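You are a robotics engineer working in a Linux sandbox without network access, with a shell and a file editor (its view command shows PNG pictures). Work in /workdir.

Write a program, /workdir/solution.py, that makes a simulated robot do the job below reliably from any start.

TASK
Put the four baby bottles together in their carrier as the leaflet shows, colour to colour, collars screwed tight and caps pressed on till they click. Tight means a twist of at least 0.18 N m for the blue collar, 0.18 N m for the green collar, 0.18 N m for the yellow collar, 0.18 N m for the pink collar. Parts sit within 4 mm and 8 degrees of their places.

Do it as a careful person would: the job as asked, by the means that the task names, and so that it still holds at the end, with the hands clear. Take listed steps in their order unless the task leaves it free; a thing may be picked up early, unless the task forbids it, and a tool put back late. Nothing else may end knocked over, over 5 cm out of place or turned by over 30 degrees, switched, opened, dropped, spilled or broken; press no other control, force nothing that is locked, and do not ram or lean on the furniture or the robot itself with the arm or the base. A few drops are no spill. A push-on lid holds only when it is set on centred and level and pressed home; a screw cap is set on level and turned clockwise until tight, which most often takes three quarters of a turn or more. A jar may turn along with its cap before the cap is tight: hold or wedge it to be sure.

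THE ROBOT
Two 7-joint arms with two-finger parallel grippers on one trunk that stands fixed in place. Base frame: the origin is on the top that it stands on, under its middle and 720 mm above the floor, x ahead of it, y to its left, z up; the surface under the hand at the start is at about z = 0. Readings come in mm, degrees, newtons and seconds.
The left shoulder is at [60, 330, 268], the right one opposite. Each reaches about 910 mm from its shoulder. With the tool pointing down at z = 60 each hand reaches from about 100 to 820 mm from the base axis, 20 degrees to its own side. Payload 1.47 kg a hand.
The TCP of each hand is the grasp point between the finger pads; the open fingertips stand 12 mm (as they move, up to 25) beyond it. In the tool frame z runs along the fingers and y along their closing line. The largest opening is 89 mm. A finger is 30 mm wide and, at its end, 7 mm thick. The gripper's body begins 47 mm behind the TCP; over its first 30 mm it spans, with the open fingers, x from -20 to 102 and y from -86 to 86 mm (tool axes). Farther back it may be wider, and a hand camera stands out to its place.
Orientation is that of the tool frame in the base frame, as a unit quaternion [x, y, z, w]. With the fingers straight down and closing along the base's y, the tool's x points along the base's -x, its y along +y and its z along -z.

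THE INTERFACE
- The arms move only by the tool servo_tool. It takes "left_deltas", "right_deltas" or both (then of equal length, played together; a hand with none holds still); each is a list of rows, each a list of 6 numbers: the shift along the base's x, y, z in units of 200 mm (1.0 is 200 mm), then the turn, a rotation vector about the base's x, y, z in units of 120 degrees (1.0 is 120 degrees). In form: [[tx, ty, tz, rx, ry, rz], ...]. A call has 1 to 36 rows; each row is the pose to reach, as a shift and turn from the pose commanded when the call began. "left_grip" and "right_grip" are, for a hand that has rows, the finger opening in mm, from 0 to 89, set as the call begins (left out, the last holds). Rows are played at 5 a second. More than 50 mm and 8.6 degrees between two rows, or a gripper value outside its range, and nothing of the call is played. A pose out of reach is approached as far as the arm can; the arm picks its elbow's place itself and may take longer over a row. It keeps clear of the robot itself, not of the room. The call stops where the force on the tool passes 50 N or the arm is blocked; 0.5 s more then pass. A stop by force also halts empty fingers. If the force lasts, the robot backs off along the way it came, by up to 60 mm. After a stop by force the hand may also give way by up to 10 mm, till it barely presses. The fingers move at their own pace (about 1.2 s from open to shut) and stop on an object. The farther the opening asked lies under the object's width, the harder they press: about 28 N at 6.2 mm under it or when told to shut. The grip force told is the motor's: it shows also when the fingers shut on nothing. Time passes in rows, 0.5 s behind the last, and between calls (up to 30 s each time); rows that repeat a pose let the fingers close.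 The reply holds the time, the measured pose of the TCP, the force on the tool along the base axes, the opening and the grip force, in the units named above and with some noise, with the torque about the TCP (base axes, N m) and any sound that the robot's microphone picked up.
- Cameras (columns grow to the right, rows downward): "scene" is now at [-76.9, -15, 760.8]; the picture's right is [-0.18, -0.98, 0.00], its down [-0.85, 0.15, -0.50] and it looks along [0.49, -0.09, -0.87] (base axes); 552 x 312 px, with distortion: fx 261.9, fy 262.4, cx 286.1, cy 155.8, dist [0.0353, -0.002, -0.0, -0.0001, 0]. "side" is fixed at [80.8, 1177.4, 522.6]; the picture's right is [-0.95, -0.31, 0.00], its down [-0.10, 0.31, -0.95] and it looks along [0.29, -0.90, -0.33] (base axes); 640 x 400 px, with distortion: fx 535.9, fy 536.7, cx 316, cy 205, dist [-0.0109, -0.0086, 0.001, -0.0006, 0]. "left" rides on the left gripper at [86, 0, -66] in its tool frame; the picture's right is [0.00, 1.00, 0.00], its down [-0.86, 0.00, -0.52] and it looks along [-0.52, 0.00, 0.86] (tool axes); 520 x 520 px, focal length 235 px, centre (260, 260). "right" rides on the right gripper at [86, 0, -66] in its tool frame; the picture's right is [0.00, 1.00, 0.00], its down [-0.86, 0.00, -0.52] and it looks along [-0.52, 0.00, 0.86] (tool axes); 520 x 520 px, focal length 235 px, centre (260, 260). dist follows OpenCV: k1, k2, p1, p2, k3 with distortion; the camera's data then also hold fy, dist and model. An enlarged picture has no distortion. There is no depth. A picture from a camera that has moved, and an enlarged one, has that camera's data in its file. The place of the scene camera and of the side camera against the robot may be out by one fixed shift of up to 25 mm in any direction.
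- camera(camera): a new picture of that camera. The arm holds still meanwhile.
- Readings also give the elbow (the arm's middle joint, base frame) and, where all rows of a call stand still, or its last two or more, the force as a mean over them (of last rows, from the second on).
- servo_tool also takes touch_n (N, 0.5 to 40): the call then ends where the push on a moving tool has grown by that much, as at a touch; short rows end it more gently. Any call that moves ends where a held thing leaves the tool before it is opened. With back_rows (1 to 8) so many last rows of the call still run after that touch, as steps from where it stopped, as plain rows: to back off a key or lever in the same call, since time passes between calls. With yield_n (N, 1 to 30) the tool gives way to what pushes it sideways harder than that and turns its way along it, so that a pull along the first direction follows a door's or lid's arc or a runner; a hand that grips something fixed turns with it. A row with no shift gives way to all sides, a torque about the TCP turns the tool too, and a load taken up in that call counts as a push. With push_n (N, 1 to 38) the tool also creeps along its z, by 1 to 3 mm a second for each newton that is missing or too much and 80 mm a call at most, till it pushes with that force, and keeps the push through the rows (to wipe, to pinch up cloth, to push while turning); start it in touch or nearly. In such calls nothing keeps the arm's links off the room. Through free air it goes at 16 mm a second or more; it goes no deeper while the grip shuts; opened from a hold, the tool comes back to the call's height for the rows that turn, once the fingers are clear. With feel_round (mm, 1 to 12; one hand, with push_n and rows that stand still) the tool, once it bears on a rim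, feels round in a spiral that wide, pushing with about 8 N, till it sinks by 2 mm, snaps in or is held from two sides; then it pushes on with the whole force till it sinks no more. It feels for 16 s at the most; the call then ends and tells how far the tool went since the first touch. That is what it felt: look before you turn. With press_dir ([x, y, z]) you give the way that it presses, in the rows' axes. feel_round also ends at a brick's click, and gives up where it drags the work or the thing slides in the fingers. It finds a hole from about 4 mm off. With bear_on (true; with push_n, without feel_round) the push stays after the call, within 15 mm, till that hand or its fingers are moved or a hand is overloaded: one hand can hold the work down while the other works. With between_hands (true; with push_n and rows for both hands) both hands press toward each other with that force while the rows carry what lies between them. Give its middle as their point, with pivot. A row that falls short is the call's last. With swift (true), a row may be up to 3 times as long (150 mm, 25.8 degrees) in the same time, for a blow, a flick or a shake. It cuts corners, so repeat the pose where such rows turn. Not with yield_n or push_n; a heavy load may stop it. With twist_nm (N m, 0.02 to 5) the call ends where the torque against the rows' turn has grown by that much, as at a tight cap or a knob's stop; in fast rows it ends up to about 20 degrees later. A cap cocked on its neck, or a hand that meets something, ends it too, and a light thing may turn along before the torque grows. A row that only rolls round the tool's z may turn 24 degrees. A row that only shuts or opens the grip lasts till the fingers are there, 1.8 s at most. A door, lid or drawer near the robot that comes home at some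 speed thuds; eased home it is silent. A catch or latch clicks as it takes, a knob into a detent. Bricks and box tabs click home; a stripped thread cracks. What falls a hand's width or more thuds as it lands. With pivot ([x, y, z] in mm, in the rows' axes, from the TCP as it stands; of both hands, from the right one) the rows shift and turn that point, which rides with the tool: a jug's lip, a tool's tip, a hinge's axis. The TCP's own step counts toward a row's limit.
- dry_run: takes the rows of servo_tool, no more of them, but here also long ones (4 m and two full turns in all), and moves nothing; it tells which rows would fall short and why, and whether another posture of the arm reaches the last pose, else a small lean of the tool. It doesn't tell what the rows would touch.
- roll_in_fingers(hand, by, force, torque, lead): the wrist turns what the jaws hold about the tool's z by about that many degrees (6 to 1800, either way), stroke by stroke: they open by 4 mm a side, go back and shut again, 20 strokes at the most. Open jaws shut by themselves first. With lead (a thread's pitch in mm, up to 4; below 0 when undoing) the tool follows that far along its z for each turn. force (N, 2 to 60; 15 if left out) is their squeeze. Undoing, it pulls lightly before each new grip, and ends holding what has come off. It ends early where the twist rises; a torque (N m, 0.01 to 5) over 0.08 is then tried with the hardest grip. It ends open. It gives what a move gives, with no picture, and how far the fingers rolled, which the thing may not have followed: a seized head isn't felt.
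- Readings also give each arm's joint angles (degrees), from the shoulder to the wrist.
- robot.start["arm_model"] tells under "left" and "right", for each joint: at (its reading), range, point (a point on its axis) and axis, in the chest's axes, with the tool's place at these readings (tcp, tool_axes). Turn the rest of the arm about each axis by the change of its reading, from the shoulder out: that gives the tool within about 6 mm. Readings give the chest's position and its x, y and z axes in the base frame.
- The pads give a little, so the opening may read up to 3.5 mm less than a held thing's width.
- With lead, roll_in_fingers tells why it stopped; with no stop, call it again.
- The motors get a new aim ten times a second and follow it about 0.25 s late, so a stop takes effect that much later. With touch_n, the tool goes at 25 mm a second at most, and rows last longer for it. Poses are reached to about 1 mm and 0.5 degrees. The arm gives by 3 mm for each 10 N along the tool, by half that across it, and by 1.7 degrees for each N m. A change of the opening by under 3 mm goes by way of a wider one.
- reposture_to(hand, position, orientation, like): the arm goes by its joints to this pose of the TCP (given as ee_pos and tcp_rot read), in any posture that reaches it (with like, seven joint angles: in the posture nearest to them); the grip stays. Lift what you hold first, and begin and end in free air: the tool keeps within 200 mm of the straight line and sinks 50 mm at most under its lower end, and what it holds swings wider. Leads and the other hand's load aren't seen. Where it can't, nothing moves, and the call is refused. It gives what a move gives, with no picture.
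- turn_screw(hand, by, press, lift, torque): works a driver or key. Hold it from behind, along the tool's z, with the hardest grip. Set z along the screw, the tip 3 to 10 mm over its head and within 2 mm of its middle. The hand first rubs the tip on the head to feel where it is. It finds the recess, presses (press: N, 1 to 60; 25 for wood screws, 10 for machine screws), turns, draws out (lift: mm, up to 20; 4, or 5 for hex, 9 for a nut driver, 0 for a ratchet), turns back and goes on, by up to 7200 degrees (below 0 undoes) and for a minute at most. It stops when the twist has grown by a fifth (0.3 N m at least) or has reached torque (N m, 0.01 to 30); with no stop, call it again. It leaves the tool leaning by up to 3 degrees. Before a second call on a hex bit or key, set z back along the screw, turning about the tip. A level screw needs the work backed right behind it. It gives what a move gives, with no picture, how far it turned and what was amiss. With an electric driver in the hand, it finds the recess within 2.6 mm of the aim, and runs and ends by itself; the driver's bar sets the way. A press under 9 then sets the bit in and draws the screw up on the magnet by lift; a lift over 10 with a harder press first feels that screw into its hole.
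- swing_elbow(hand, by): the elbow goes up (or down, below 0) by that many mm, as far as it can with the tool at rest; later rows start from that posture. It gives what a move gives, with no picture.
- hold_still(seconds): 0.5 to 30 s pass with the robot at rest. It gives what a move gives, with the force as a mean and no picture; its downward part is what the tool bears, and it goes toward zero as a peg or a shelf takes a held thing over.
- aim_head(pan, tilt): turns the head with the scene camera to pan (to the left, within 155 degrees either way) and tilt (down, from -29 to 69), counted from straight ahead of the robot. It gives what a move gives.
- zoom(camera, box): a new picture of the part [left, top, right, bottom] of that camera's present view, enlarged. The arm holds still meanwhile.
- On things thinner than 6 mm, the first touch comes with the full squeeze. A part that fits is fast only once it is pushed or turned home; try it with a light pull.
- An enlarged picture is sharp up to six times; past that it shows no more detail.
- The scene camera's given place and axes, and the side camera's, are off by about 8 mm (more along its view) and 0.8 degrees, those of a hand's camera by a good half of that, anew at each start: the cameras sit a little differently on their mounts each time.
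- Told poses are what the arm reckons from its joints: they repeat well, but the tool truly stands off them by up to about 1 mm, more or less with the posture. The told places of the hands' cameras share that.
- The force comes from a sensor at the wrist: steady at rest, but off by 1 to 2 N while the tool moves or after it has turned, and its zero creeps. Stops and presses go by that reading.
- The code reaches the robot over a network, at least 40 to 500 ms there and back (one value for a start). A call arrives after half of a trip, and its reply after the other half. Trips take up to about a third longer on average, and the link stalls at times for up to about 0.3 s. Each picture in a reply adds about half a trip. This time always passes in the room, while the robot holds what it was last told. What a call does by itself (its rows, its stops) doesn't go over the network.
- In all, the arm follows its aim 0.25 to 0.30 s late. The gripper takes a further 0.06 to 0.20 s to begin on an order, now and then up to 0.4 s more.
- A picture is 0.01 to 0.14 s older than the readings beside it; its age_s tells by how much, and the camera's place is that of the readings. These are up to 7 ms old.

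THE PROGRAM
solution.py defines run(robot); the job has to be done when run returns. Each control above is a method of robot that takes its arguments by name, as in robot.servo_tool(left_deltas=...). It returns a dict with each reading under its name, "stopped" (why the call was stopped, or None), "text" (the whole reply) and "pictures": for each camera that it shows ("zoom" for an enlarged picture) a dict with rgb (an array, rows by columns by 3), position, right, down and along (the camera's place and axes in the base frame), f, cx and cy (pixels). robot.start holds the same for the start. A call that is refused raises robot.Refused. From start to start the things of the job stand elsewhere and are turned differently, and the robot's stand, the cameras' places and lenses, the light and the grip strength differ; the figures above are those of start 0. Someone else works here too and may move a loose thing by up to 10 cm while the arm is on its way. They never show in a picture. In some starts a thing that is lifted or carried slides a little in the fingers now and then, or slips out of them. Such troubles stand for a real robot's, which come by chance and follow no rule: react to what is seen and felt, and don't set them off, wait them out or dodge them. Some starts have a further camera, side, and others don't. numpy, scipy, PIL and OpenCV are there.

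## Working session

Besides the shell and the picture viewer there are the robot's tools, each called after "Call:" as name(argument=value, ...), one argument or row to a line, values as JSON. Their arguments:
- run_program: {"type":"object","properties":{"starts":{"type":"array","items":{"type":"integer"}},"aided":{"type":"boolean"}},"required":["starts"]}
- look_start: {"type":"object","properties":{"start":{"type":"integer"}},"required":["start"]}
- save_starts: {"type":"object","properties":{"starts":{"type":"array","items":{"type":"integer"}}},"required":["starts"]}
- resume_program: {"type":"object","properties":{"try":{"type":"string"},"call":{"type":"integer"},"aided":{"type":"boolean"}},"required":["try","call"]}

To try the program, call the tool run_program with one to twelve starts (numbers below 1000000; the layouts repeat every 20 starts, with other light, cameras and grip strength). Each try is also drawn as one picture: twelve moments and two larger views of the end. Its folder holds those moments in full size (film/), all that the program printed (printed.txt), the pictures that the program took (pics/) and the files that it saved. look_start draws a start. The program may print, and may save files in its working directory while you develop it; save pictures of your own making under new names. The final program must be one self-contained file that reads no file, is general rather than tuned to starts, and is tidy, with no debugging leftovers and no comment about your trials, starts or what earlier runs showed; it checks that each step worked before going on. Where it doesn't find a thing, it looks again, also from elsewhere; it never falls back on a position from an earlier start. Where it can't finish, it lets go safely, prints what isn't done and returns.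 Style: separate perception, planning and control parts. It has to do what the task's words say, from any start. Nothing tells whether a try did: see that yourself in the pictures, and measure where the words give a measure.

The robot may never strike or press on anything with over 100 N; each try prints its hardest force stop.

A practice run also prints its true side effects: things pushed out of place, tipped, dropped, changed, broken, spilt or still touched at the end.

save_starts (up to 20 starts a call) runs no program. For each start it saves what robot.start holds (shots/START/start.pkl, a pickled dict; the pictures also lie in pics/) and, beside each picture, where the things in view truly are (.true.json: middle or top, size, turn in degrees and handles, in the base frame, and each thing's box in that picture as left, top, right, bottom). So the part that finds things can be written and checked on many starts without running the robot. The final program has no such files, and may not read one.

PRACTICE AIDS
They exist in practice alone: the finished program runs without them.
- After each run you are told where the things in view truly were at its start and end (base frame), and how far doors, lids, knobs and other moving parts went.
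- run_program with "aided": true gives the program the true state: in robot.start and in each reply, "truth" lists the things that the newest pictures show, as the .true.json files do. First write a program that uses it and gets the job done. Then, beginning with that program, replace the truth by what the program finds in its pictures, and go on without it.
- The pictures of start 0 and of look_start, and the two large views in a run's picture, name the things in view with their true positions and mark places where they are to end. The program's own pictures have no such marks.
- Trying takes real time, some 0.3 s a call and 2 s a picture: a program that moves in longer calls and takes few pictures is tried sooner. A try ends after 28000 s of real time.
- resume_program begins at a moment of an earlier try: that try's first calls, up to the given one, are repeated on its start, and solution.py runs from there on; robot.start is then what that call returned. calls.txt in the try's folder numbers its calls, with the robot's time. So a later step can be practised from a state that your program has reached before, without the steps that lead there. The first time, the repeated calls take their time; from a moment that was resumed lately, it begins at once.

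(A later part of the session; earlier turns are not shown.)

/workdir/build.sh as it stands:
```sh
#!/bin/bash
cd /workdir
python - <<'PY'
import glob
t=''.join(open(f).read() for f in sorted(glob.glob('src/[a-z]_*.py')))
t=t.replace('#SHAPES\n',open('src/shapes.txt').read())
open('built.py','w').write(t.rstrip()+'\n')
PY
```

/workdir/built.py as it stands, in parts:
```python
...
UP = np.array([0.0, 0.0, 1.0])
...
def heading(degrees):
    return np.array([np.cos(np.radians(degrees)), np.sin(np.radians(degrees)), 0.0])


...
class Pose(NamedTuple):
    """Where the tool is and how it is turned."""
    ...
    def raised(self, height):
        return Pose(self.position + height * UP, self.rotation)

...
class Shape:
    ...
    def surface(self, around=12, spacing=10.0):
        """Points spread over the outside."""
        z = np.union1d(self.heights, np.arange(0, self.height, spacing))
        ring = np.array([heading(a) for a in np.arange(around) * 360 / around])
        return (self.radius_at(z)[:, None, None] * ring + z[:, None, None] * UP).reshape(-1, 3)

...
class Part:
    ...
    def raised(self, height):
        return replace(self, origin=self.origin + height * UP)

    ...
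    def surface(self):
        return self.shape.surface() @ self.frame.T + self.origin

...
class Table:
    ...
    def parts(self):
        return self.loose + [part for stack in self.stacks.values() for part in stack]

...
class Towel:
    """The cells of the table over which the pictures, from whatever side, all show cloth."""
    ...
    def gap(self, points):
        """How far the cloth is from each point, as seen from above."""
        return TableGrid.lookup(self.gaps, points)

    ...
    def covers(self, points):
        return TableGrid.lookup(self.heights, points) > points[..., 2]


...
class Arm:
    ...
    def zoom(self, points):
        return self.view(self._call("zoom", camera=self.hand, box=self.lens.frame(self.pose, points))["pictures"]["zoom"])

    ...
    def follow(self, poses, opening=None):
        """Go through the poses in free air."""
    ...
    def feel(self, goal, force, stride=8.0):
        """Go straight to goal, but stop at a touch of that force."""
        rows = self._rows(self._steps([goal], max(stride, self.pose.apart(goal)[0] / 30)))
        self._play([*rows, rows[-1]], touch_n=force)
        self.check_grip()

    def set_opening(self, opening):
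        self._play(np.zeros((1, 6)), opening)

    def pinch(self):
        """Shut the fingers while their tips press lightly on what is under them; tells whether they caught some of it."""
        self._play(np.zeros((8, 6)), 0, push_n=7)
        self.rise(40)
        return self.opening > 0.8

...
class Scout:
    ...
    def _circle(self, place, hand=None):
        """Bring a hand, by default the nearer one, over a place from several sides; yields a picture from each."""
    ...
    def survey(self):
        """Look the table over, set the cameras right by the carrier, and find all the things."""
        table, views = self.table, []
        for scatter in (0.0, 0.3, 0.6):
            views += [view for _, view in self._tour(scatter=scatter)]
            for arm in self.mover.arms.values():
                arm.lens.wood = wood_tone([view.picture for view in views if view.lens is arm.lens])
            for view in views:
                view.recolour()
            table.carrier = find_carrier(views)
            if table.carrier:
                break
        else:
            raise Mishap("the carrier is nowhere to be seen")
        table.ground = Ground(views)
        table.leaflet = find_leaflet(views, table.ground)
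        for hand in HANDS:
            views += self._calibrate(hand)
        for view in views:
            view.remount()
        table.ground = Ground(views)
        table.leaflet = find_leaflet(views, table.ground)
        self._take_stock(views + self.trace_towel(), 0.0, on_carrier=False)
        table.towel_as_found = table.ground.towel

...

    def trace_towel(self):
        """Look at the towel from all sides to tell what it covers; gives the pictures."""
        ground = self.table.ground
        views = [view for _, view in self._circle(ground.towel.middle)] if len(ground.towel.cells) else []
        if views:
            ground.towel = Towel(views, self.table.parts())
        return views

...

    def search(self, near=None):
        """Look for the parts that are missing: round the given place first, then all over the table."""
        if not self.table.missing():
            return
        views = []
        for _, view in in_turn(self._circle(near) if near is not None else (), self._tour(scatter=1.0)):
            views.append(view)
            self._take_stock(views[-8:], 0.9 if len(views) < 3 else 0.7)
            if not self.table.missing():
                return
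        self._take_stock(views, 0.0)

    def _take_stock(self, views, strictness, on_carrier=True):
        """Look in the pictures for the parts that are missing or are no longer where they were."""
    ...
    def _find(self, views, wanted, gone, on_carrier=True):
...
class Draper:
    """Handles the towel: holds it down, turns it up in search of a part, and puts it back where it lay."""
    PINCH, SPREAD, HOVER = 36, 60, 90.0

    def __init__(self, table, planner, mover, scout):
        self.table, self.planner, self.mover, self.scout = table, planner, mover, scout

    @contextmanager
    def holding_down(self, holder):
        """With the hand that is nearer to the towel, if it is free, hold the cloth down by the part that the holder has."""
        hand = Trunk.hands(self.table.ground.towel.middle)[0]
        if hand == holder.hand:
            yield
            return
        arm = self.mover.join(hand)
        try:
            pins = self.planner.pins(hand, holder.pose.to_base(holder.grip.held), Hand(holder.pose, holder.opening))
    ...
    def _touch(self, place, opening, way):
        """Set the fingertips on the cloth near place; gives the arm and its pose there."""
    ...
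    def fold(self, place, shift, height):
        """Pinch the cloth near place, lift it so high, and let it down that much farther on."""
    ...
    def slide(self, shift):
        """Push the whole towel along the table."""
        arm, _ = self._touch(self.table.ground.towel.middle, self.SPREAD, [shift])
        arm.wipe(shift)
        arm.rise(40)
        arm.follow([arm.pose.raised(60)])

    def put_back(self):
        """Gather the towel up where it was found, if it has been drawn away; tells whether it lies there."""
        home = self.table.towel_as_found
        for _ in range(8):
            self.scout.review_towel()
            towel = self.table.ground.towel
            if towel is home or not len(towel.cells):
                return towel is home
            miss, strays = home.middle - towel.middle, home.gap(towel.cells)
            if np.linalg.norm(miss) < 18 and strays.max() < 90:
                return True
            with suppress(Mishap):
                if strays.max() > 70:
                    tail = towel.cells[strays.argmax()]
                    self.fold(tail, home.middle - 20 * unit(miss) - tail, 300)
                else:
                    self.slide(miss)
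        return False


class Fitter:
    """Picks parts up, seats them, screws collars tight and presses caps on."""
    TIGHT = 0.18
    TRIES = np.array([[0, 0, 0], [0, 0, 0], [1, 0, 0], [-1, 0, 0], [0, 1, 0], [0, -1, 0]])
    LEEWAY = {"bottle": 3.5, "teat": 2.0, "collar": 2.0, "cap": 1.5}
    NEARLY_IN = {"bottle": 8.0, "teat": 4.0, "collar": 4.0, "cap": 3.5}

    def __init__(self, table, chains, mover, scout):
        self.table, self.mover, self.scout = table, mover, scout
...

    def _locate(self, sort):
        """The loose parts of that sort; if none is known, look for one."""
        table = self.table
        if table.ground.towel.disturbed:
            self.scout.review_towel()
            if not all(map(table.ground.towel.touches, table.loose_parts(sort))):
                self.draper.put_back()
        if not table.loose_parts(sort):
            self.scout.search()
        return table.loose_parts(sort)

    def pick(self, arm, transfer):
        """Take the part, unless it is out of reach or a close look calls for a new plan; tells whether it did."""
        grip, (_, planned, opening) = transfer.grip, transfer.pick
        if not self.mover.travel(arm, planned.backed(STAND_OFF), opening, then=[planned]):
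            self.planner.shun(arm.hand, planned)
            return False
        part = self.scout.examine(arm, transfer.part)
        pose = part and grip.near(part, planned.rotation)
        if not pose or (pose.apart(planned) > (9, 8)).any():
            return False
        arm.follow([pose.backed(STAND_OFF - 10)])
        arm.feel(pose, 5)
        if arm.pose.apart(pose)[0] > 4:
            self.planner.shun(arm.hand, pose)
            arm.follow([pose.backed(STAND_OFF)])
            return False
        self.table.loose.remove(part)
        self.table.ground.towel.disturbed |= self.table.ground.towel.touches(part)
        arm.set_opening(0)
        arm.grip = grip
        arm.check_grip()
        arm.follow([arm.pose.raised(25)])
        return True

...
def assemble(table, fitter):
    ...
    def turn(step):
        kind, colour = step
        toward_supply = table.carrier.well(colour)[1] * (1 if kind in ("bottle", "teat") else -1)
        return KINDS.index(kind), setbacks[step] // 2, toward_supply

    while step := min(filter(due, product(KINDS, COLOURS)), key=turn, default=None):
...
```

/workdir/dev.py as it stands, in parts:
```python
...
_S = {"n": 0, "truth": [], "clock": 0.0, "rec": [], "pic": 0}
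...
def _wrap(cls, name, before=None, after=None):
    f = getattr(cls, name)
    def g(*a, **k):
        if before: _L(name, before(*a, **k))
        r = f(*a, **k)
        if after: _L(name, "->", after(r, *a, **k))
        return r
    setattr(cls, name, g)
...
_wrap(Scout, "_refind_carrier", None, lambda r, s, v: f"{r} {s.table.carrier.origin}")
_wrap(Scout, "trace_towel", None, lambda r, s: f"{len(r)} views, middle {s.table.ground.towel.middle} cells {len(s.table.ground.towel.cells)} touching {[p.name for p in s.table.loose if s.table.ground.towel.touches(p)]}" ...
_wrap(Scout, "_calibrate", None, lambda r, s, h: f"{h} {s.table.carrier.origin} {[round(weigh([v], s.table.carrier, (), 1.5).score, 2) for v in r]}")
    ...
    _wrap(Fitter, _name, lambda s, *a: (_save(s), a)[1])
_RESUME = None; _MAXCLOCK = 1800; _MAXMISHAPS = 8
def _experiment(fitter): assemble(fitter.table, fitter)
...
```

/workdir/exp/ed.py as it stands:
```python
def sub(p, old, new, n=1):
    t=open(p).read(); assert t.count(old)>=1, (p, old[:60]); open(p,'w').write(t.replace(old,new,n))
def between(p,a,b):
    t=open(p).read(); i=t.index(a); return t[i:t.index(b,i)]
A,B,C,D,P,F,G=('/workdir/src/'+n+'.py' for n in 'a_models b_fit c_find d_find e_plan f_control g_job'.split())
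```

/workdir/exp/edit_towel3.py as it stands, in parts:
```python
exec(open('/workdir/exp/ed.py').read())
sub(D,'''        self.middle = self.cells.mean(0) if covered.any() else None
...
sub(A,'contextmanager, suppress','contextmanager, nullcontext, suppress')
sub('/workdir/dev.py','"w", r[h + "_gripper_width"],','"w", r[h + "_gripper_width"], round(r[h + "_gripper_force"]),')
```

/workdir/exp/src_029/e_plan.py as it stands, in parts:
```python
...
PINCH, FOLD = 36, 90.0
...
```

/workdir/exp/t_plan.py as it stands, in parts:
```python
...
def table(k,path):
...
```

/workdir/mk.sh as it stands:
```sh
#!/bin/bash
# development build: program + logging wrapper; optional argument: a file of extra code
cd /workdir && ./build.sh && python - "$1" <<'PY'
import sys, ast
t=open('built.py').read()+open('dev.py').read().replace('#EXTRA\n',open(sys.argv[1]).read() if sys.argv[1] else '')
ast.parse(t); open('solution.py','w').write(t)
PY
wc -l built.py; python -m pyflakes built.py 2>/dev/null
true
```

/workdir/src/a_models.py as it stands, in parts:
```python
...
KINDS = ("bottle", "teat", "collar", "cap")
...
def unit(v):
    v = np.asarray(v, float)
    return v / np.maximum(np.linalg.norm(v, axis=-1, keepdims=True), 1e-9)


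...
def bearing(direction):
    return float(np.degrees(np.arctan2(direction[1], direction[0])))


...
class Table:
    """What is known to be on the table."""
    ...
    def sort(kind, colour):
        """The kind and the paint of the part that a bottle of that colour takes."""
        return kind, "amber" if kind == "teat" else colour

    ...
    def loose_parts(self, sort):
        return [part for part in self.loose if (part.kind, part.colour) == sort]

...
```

View /workdir/view/a.png

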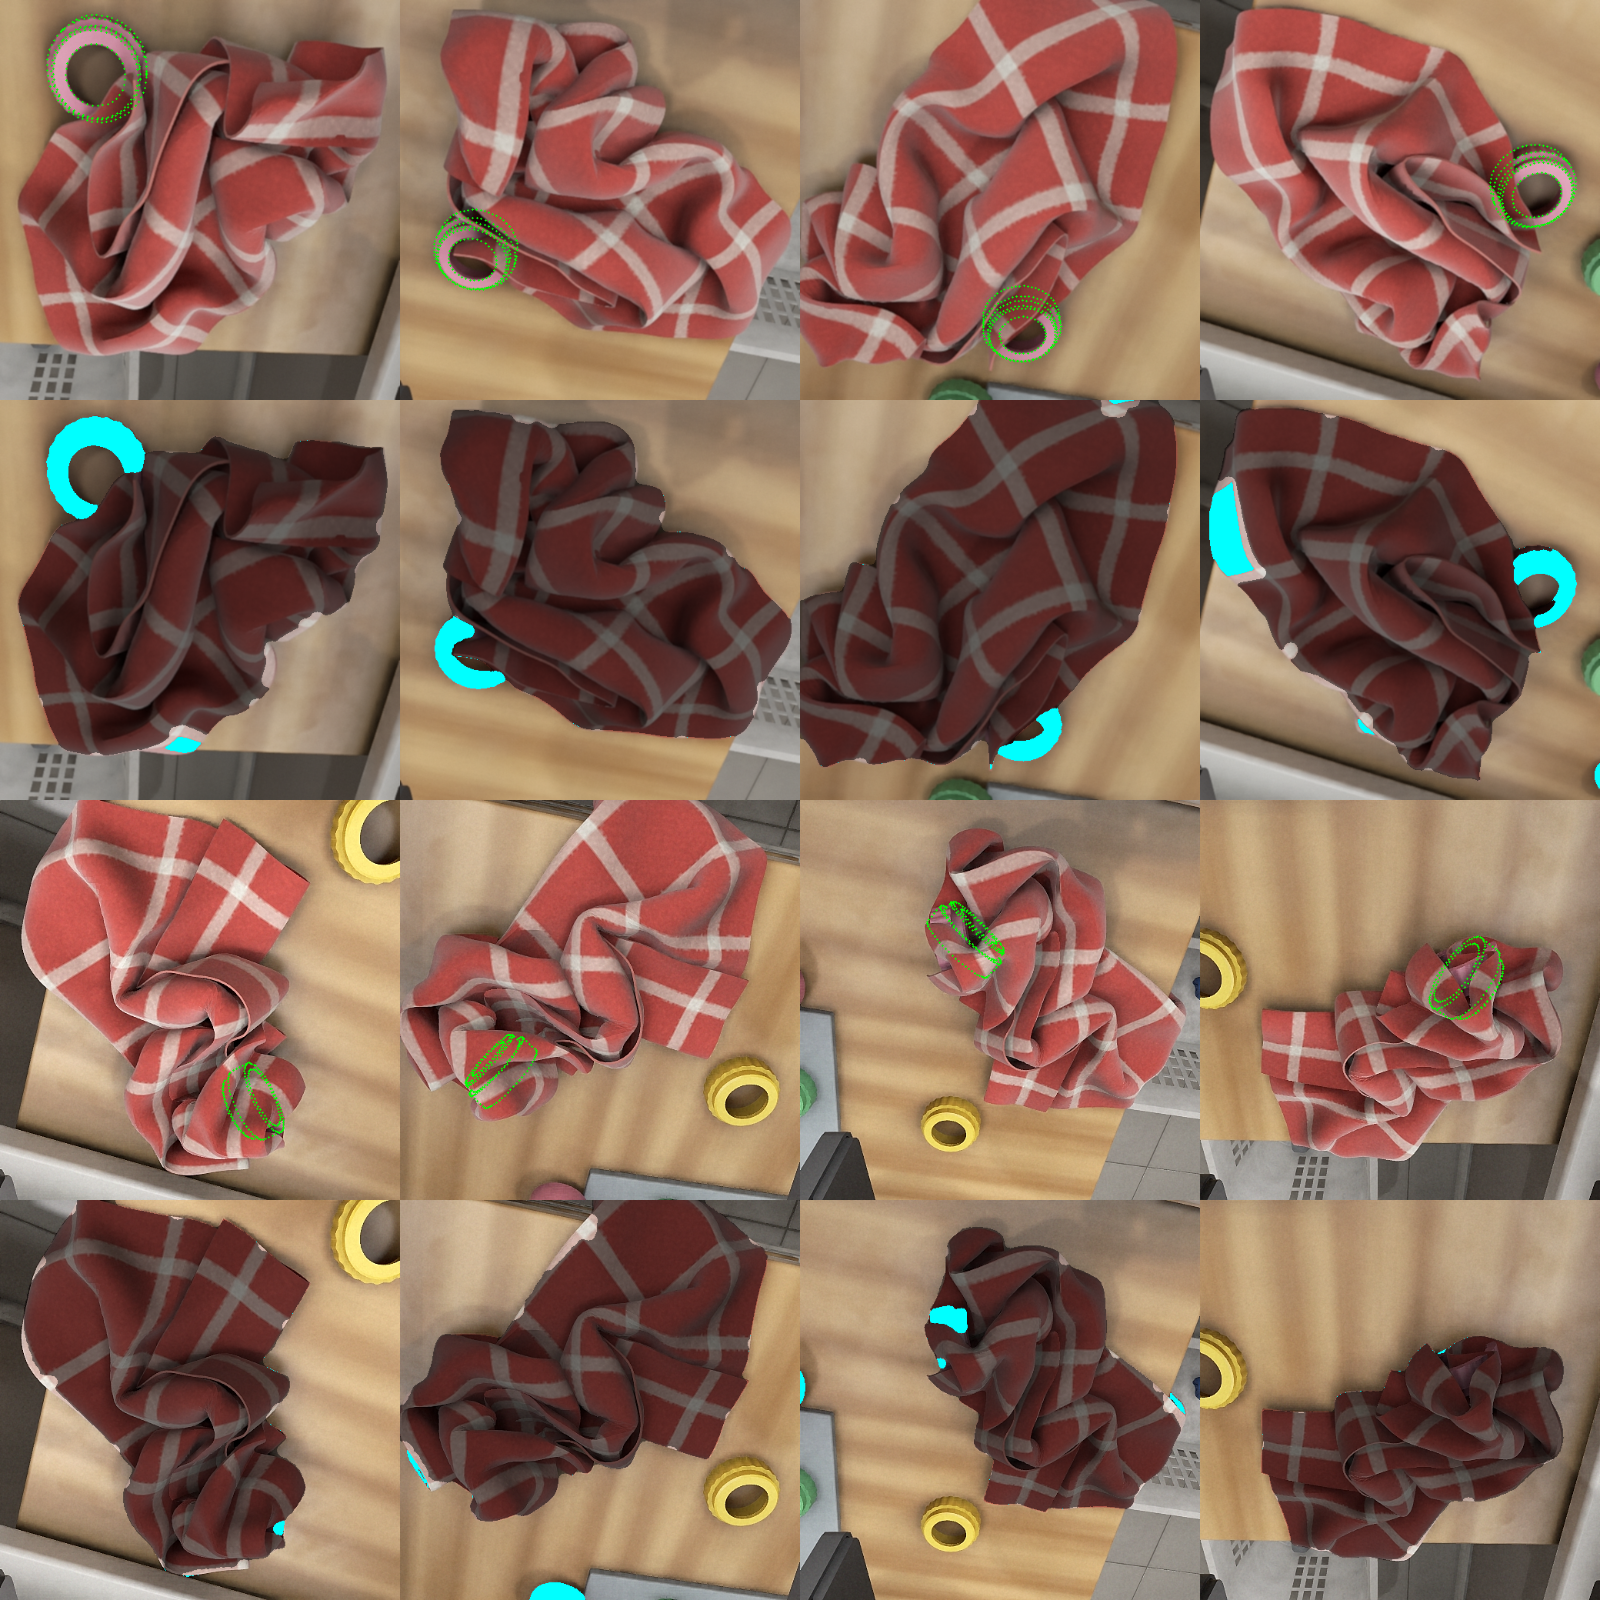

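```bash
cd /workdir; ls runs/033_start1019/state*; rm -rf /tmp/variant_*; cat > exp/e21.py <<'E'
def _variant(tag):
    for k in range(50):
        try: _os.mkdir(f"/tmp/variant_{tag}_{k}"); return k
        except FileExistsError: pass
import glob as _gl
_RESUME = min(_gl.glob("/workdir/runs/033_start1019/state_*.pkl"), key=_os.path.getmtime)
def _lay(s, place, first, last, hang):
    for _ in range(4):
        arm, pose = s._touch(place, s.PINCH, [hang * UP, first - place + hang * UP, last - place + 50 * UP])
        if arm.pinch(): break
        arm.set_opening(46); arm.follow([arm.pose.raised(70)])
    at = lambda p, z: Pose(p * [1, 1, 0] + z * UP, pose.rotation)
    arm.follow([pose.raised(hang), at(first, hang + 24), at(first, hang - 80), at(last, 110)])
    arm.feel(at(last, 74), 3)
    arm.set_opening(46); arm.follow([arm.pose.raised(70)])
def _experiment(fitter):
    v = _variant("e21"); home = fitter.table.towel_as_found; scout = fitter.scout; T = fitter.table
    spot = np.array([290., -560, 0])
    for k in range(4):
        t = T.ground.towel
        d = heading([200, 270, 0, 130][(v + k) % 4] if k == 0 else [180, 0, 270, 90][k]); 
        place = t.cells[(t.cells @ d).argmax()]
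        try: _lay(fitter.draper, place, spot, home.middle, 480)
        except Mishap as m: print("mishap", m); continue
        views = []; m = (spot + home.middle) / 2; box = m + np.array([[-200, -120, 0], [200, 120, 0], [-200, 120, 0], [200, -120, 0]])
        for arm, w in scout._circle(m): views += [w, arm.zoom(box)]
        T.ground.towel = Towel(views[::2], T.parts())
        r = scout._find(views[1::2], [("collar", "pink")], [], False)
        print(k, place, [(round(x.score, 2), x.part.middle, round(x.part.tilt), round(float(T.ground.towel.covers(x.part.surface()).mean()), 2)) for x in r], [t["centre"] for t in _S["truth"] if "pink collar" in t["name"]])
        cv2.imwrite(f"lay{k}.png", np.hstack([w.picture["rgb"][..., ::-1] for w in views[1::2]]))
E
./mk.sh exp/e21.py
```

```text
runs/033_start1019/state_121.pkl
runs/033_start1019/state_93.pkl
2442 built.py
```

Call:
resume_program(
  try="033_start1019",
  call=93,
  aided=true,
)

```text
start 1019: the program ran to its end; ended at 425 s after 85 calls; force stops 0; side effects: none; picture: runs/037_start1019/film.png
truly, at the start (base frame, mm): bottle carrier middle [370.0, -70.0, 15.0], turned -90.0 degrees; blue baby bottle middle [456.0, 207.0, 63.0], turned 145.0 degrees; rubber teat middle [574.0, 402.0, 22.0], turned -95.0 degrees; green baby bottle middle [480.0, -61.0, 55.0], turned -98.0 degrees; rubber teat middle [558.0, 265.0, 22.0], turned 38.0 degrees; yellow baby bottle middle [232.0, 65.0, 55.0], turned 104.0 degrees; rubber teat middle [173.0, 135.0, 22.0], turned 108.0 degrees; pink baby bottle middle [370.0, 333.0, 63.0], turned -90.0 degrees; rubber teat middle [462.0, 71.0, 22.0], turned -93.0 degrees; blue collar middle [486.0, -276.0, 15.0], turned -23.0 degrees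; blue bottle cap middle [563.0, -329.0, 23.0], turned -5.0 degrees; green collar middle [416.0, -468.0, 18.0], turned 4.0 degrees; green bottle cap middle [262.0, -229.0, 23.0], turned 97.0 degrees; yellow collar middle [399.0, -603.0, 10.0], turned 83.0 degrees; yellow bottle cap middle [374.0, -277.0, 31.0], turned 1.0 degrees; pink bottle cap middle [509.0, -464.0, 27.0], turned 67.0 degrees
truly, at the end (base frame, mm): bottle carrier middle [370.0, -70.0, 15.0], turned -90.0 degrees; blue baby bottle middle [456.0, 207.0, 63.0], turned 145.0 degrees; rubber teat middle [574.0, 402.0, 22.0], turned -95.0 degrees; green baby bottle middle [480.0, -61.0, 55.0], turned -98.0 degrees; rubber teat middle [558.0, 265.0, 22.0], turned 38.0 degrees; yellow baby bottle middle [232.0, 65.0, 55.0], turned 104.0 degrees; rubber teat middle [173.0, 135.0, 22.0], turned 108.0 degrees; pink baby bottle middle [370.0, 333.0, 63.0], turned -90.0 degrees; rubber teat middle [462.0, 71.0, 22.0], turned -93.0 degrees; blue collar middle [486.0, -276.0, 15.0], turned -23.0 degrees; blue bottle cap middle [563.0, -329.0, 23.0], turned -5.0 degrees; green collar middle [416.0, -468.0, 18.0], turned 4.0 degrees; green bottle cap middle [262.0, -229.0, 23.0], turned 97.0 degrees; yellow collar middle [426.0, -580.0, 10.0], turned -52.0 degrees; yellow bottle cap middle [374.0, -277.0, 31.0], turned 1.0 degrees; pink collar middle [549.0, -652.0, 26.0], turned -69.0 degrees
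0 [ 444. -740.    0.] [] []
1 [ 620. -676.    0.] [] []
mishap the towel is not to be reached
3 [ 348. -524.    0.] [(np.float64(0.61), array([ 535.9, -648.8,   25. ]), 96, 0.67)] [[549.0, -652.0, 26.0]]
calls 178 pics 24 clock 423 real 919 cpu 109 MB 322 cpus 2
```

```bash
cd /workdir; cat > exp/lay.py <<'E'
import sys,glob,cv2,numpy as np
ims=[cv2.resize(cv2.imread(f),None,fx=0.8,fy=0.8) for r in sys.argv[1:] for f in sorted(glob.glob(f'/workdir/runs/{r}/lay*.png'))]
cv2.imwrite('/workdir/view/a.png',np.vstack(ims))
E
python exp/lay.py $(ls runs | tail -1)
```

```text
(no output)
```

View /workdir/view/a.png

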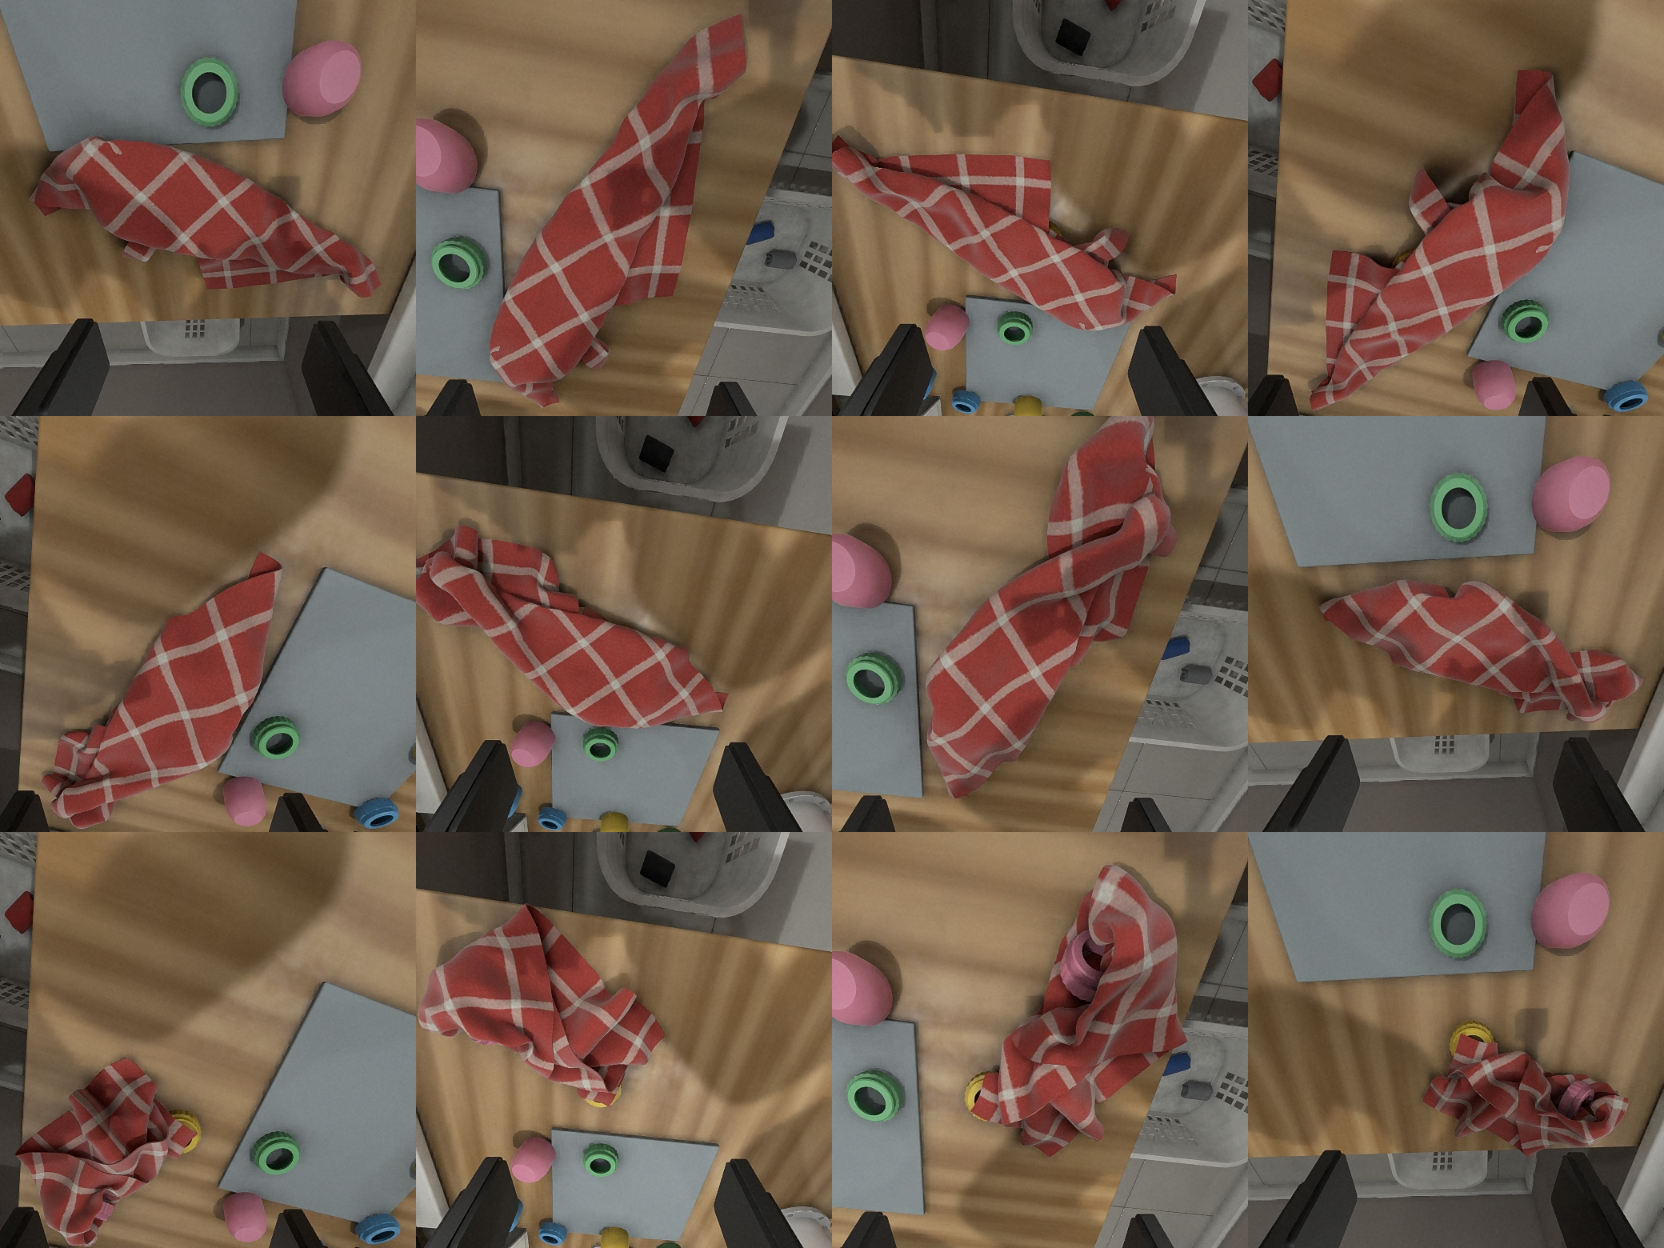

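```bash
cd /workdir && python - <<'E'
exec(open('/workdir/exp/ed.py').read())
sub(G,'''        self._take_stock(views + self.trace_towel(), 0.0, on_carrier=False)
''','''        wide, close = self._trace_towel()
        self._take_stock(views + wide, 0.0, on_carrier=False)
        self._take_stock(close, 0.7, on_carrier=False)
''')
sub(G,between(G,'    def trace_towel(self):','    def search(self'),'''    def _trace_towel(self):
        """Look at the towel from all sides to tell what it covers; gives the wide pictures and the close ones."""
        ground, wide, close = self.table.ground, [], []
        for arm, view in self._circle(ground.towel.middle) if len(ground.towel.cells) else ():
            wide.append(view)
            close.append(arm.zoom(ground.towel.middle + [160 * heading(a) for a in range(0, 360, 45)]))
        if wide:
            ground.towel = Towel(wide, self.table.parts())
        return wide, close

    def review_towel(self):
        """Find where the towel lies now, and what shows of the parts by it."""
        for views in filter(None, self._trace_towel()):
            self._take_stock(views, 0.7)

''')
sub(G,'''        self._take_stock(views, 0.0)

''','''        self.review_towel()
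        self._take_stock(views, 0.0)

''')
sub(G,'''    PINCH, SPREAD, HOVER = 36, 60, 90.0

    def __init__(self, table, planner, mover, scout):
        self.table, self.planner, self.mover, self.scout = table, planner, mover, scout
''','''    PINCH, SPREAD, HOVER = 36, 60, 90.0
    TURN_UPS = ((0, 130), (180, 400), (90, 400), (315, 400), (180, 400), (45, 400), (270, 400), (0, 400), (135, 400), (225, 400))

    def __init__(self, table, planner, mover, scout):
        self.table, self.planner, self.mover, self.scout = table, planner, mover, scout
        self.turn_ups = list(self.TURN_UPS)
''')
sub(G,between(G,'    def put_back(self):','class Fitter'),'''    def turn_up(self):
        """Lift the towel by one more side, that toward the carrier first, and let it down; tells whether a side was left."""
        towel = self.table.ground.towel
        if not self.turn_ups or not len(towel.cells):
            return False
        side, height = self.turn_ups.pop(0)
        tip = towel.cells[np.argmax(towel.cells @ heading(bearing(self.table.carrier.middle - towel.middle) + side))]
        with suppress(Mishap):
            self.fold(tip, self.table.towel_as_found.middle - tip, height)
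        self.scout.review_towel()
        return True

    def put_back(self):
        """Slide the towel's middle back to where it was found and fold in what trails; tells whether it lies there."""
        home, slid = self.table.towel_as_found, False
        for _ in range(8):
            if self.table.ground.towel.disturbed:
                self.scout.review_towel()
            towel = self.table.ground.towel
            if not len(towel.cells):
                return towel is home
            miss, strays = home.middle - towel.middle, home.gap(towel.cells)
            astray, trails = np.linalg.norm(miss) > 28, strays.max() > 70
            if not astray and not trails:
                return True
            slid, tail = astray and not (slid and trails), towel.cells[strays.argmax()]
            with suppress(Mishap):
                if slid:
                    self.slide(miss)
                else:
                    self.fold(tail, (strays.max() + 20) * unit(home.middle - tail), 100)
        return False


''')
sub(G,between(G,'    def _locate(self, sort):','    def pick(self'),'''    def _locate(self, sort):
        """The loose parts of that sort; if none is known, look for one, at last under the towel."""
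        table = self.table
        if table.ground.towel.disturbed:
            self.scout.review_towel()
            if not all(map(table.ground.towel.touches, table.loose_parts(sort))):
                self.draper.put_back()
        if not table.loose_parts(sort):
            self.scout.search()
        while not table.loose_parts(sort) and self.draper.turn_up():
            pass
        return table.loose_parts(sort)

''')
sub(G,'''        return KINDS.index(kind), setbacks[step] // 2, toward_supply
''','''        by_towel = all(map(table.ground.towel.touches, table.loose_parts(Table.sort(kind, colour))))
        return KINDS.index(kind), setbacks[step] // 2, by_towel, toward_supply
''')
sub('/workdir/dev.py','_wrap(Scout, "trace_towel", None, lambda r, s: f"{len(r)} views','_wrap(Scout, "_trace_towel", None, lambda r, s: f"{len(r[0])} views')
sub('/workdir/dev.py','_MAXCLOCK = 1800','_MAXCLOCK = 2600')
E
./mk.sh; sed -n '/^class Table:/,/^def /p' src/a_models.py | head -120
```

```text
2466 built.py
class Table:
    """What is known to be on the table."""
    carrier: Carrier = None
    leaflet: Leaflet = None
    ground: "Ground" = None
    towel_as_found: "Towel" = None
    loose: list = field(default_factory=list)
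    stacks: dict = field(default_factory=lambda: {colour: [] for colour in COLOURS})
    done: set = field(default_factory=set)

    SEATS = {"bottle": 0.0, "teat": 103.0, "collar": 104.0, "cap": 111.5}
    HOME = {"bottle": 0.0, "teat": 103.0, "collar": 97.5, "cap": 110.0}

    @staticmethod
    def sort(kind, colour):
        """The kind and the paint of the part that a bottle of that colour takes."""
        return kind, "amber" if kind == "teat" else colour

    def parts(self):
        return self.loose + [part for stack in self.stacks.values() for part in stack]

    def loose_parts(self, sort):
        return [part for part in self.loose if (part.kind, part.colour) == sort]

    def things(self, *but):
        return [thing for thing in [self.carrier] + self.parts() if thing and thing not in but]

    def fixtures(self, hand):
        return [Trunk(hand)] + ([self.leaflet] if self.leaflet else [])

    def missing(self):
        """The sorts of the parts whose places are not known."""
        sorts = [self.sort(kind, colour) for kind in KINDS for colour in COLOURS]
        for part in self.parts():
            sorts.remove((part.kind, part.colour))
        return sorts

    def seat(self, kind, colour):
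        """The part as it stands when it has just been set in its place."""
        stack = self.stacks[colour]
        foot = stack[0].origin if stack else self.carrier.well(colour)
        return Part(*self.sort(kind, colour), foot + self.SEATS[kind] * UP)

    def settle(self, kind, colour):
        """Note that the part is right home."""
        stack = self.stacks[colour]
        stack[-1] = replace(stack[-1], origin=stack[0].origin + self.HOME[kind] * UP)
        self.done.add((kind, colour))

    def unseat(self, colour):
        """Note that the top part of that stack is no longer there."""
        self.done.discard((self.stacks[colour].pop().kind, colour))

    def move_carrier(self, carrier):
        """Take over a new place of the carrier, with all that stands in it."""
        rotation = carrier.frame @ self.carrier.frame.T
        shift = carrier.origin - rotation @ self.carrier.origin
        self.stacks = {colour: [part.moved(rotation, shift) for part in stack] for colour, stack in self.stacks.items()}
        self.carrier = carrier


def blocked(points, eye, bodies):
```

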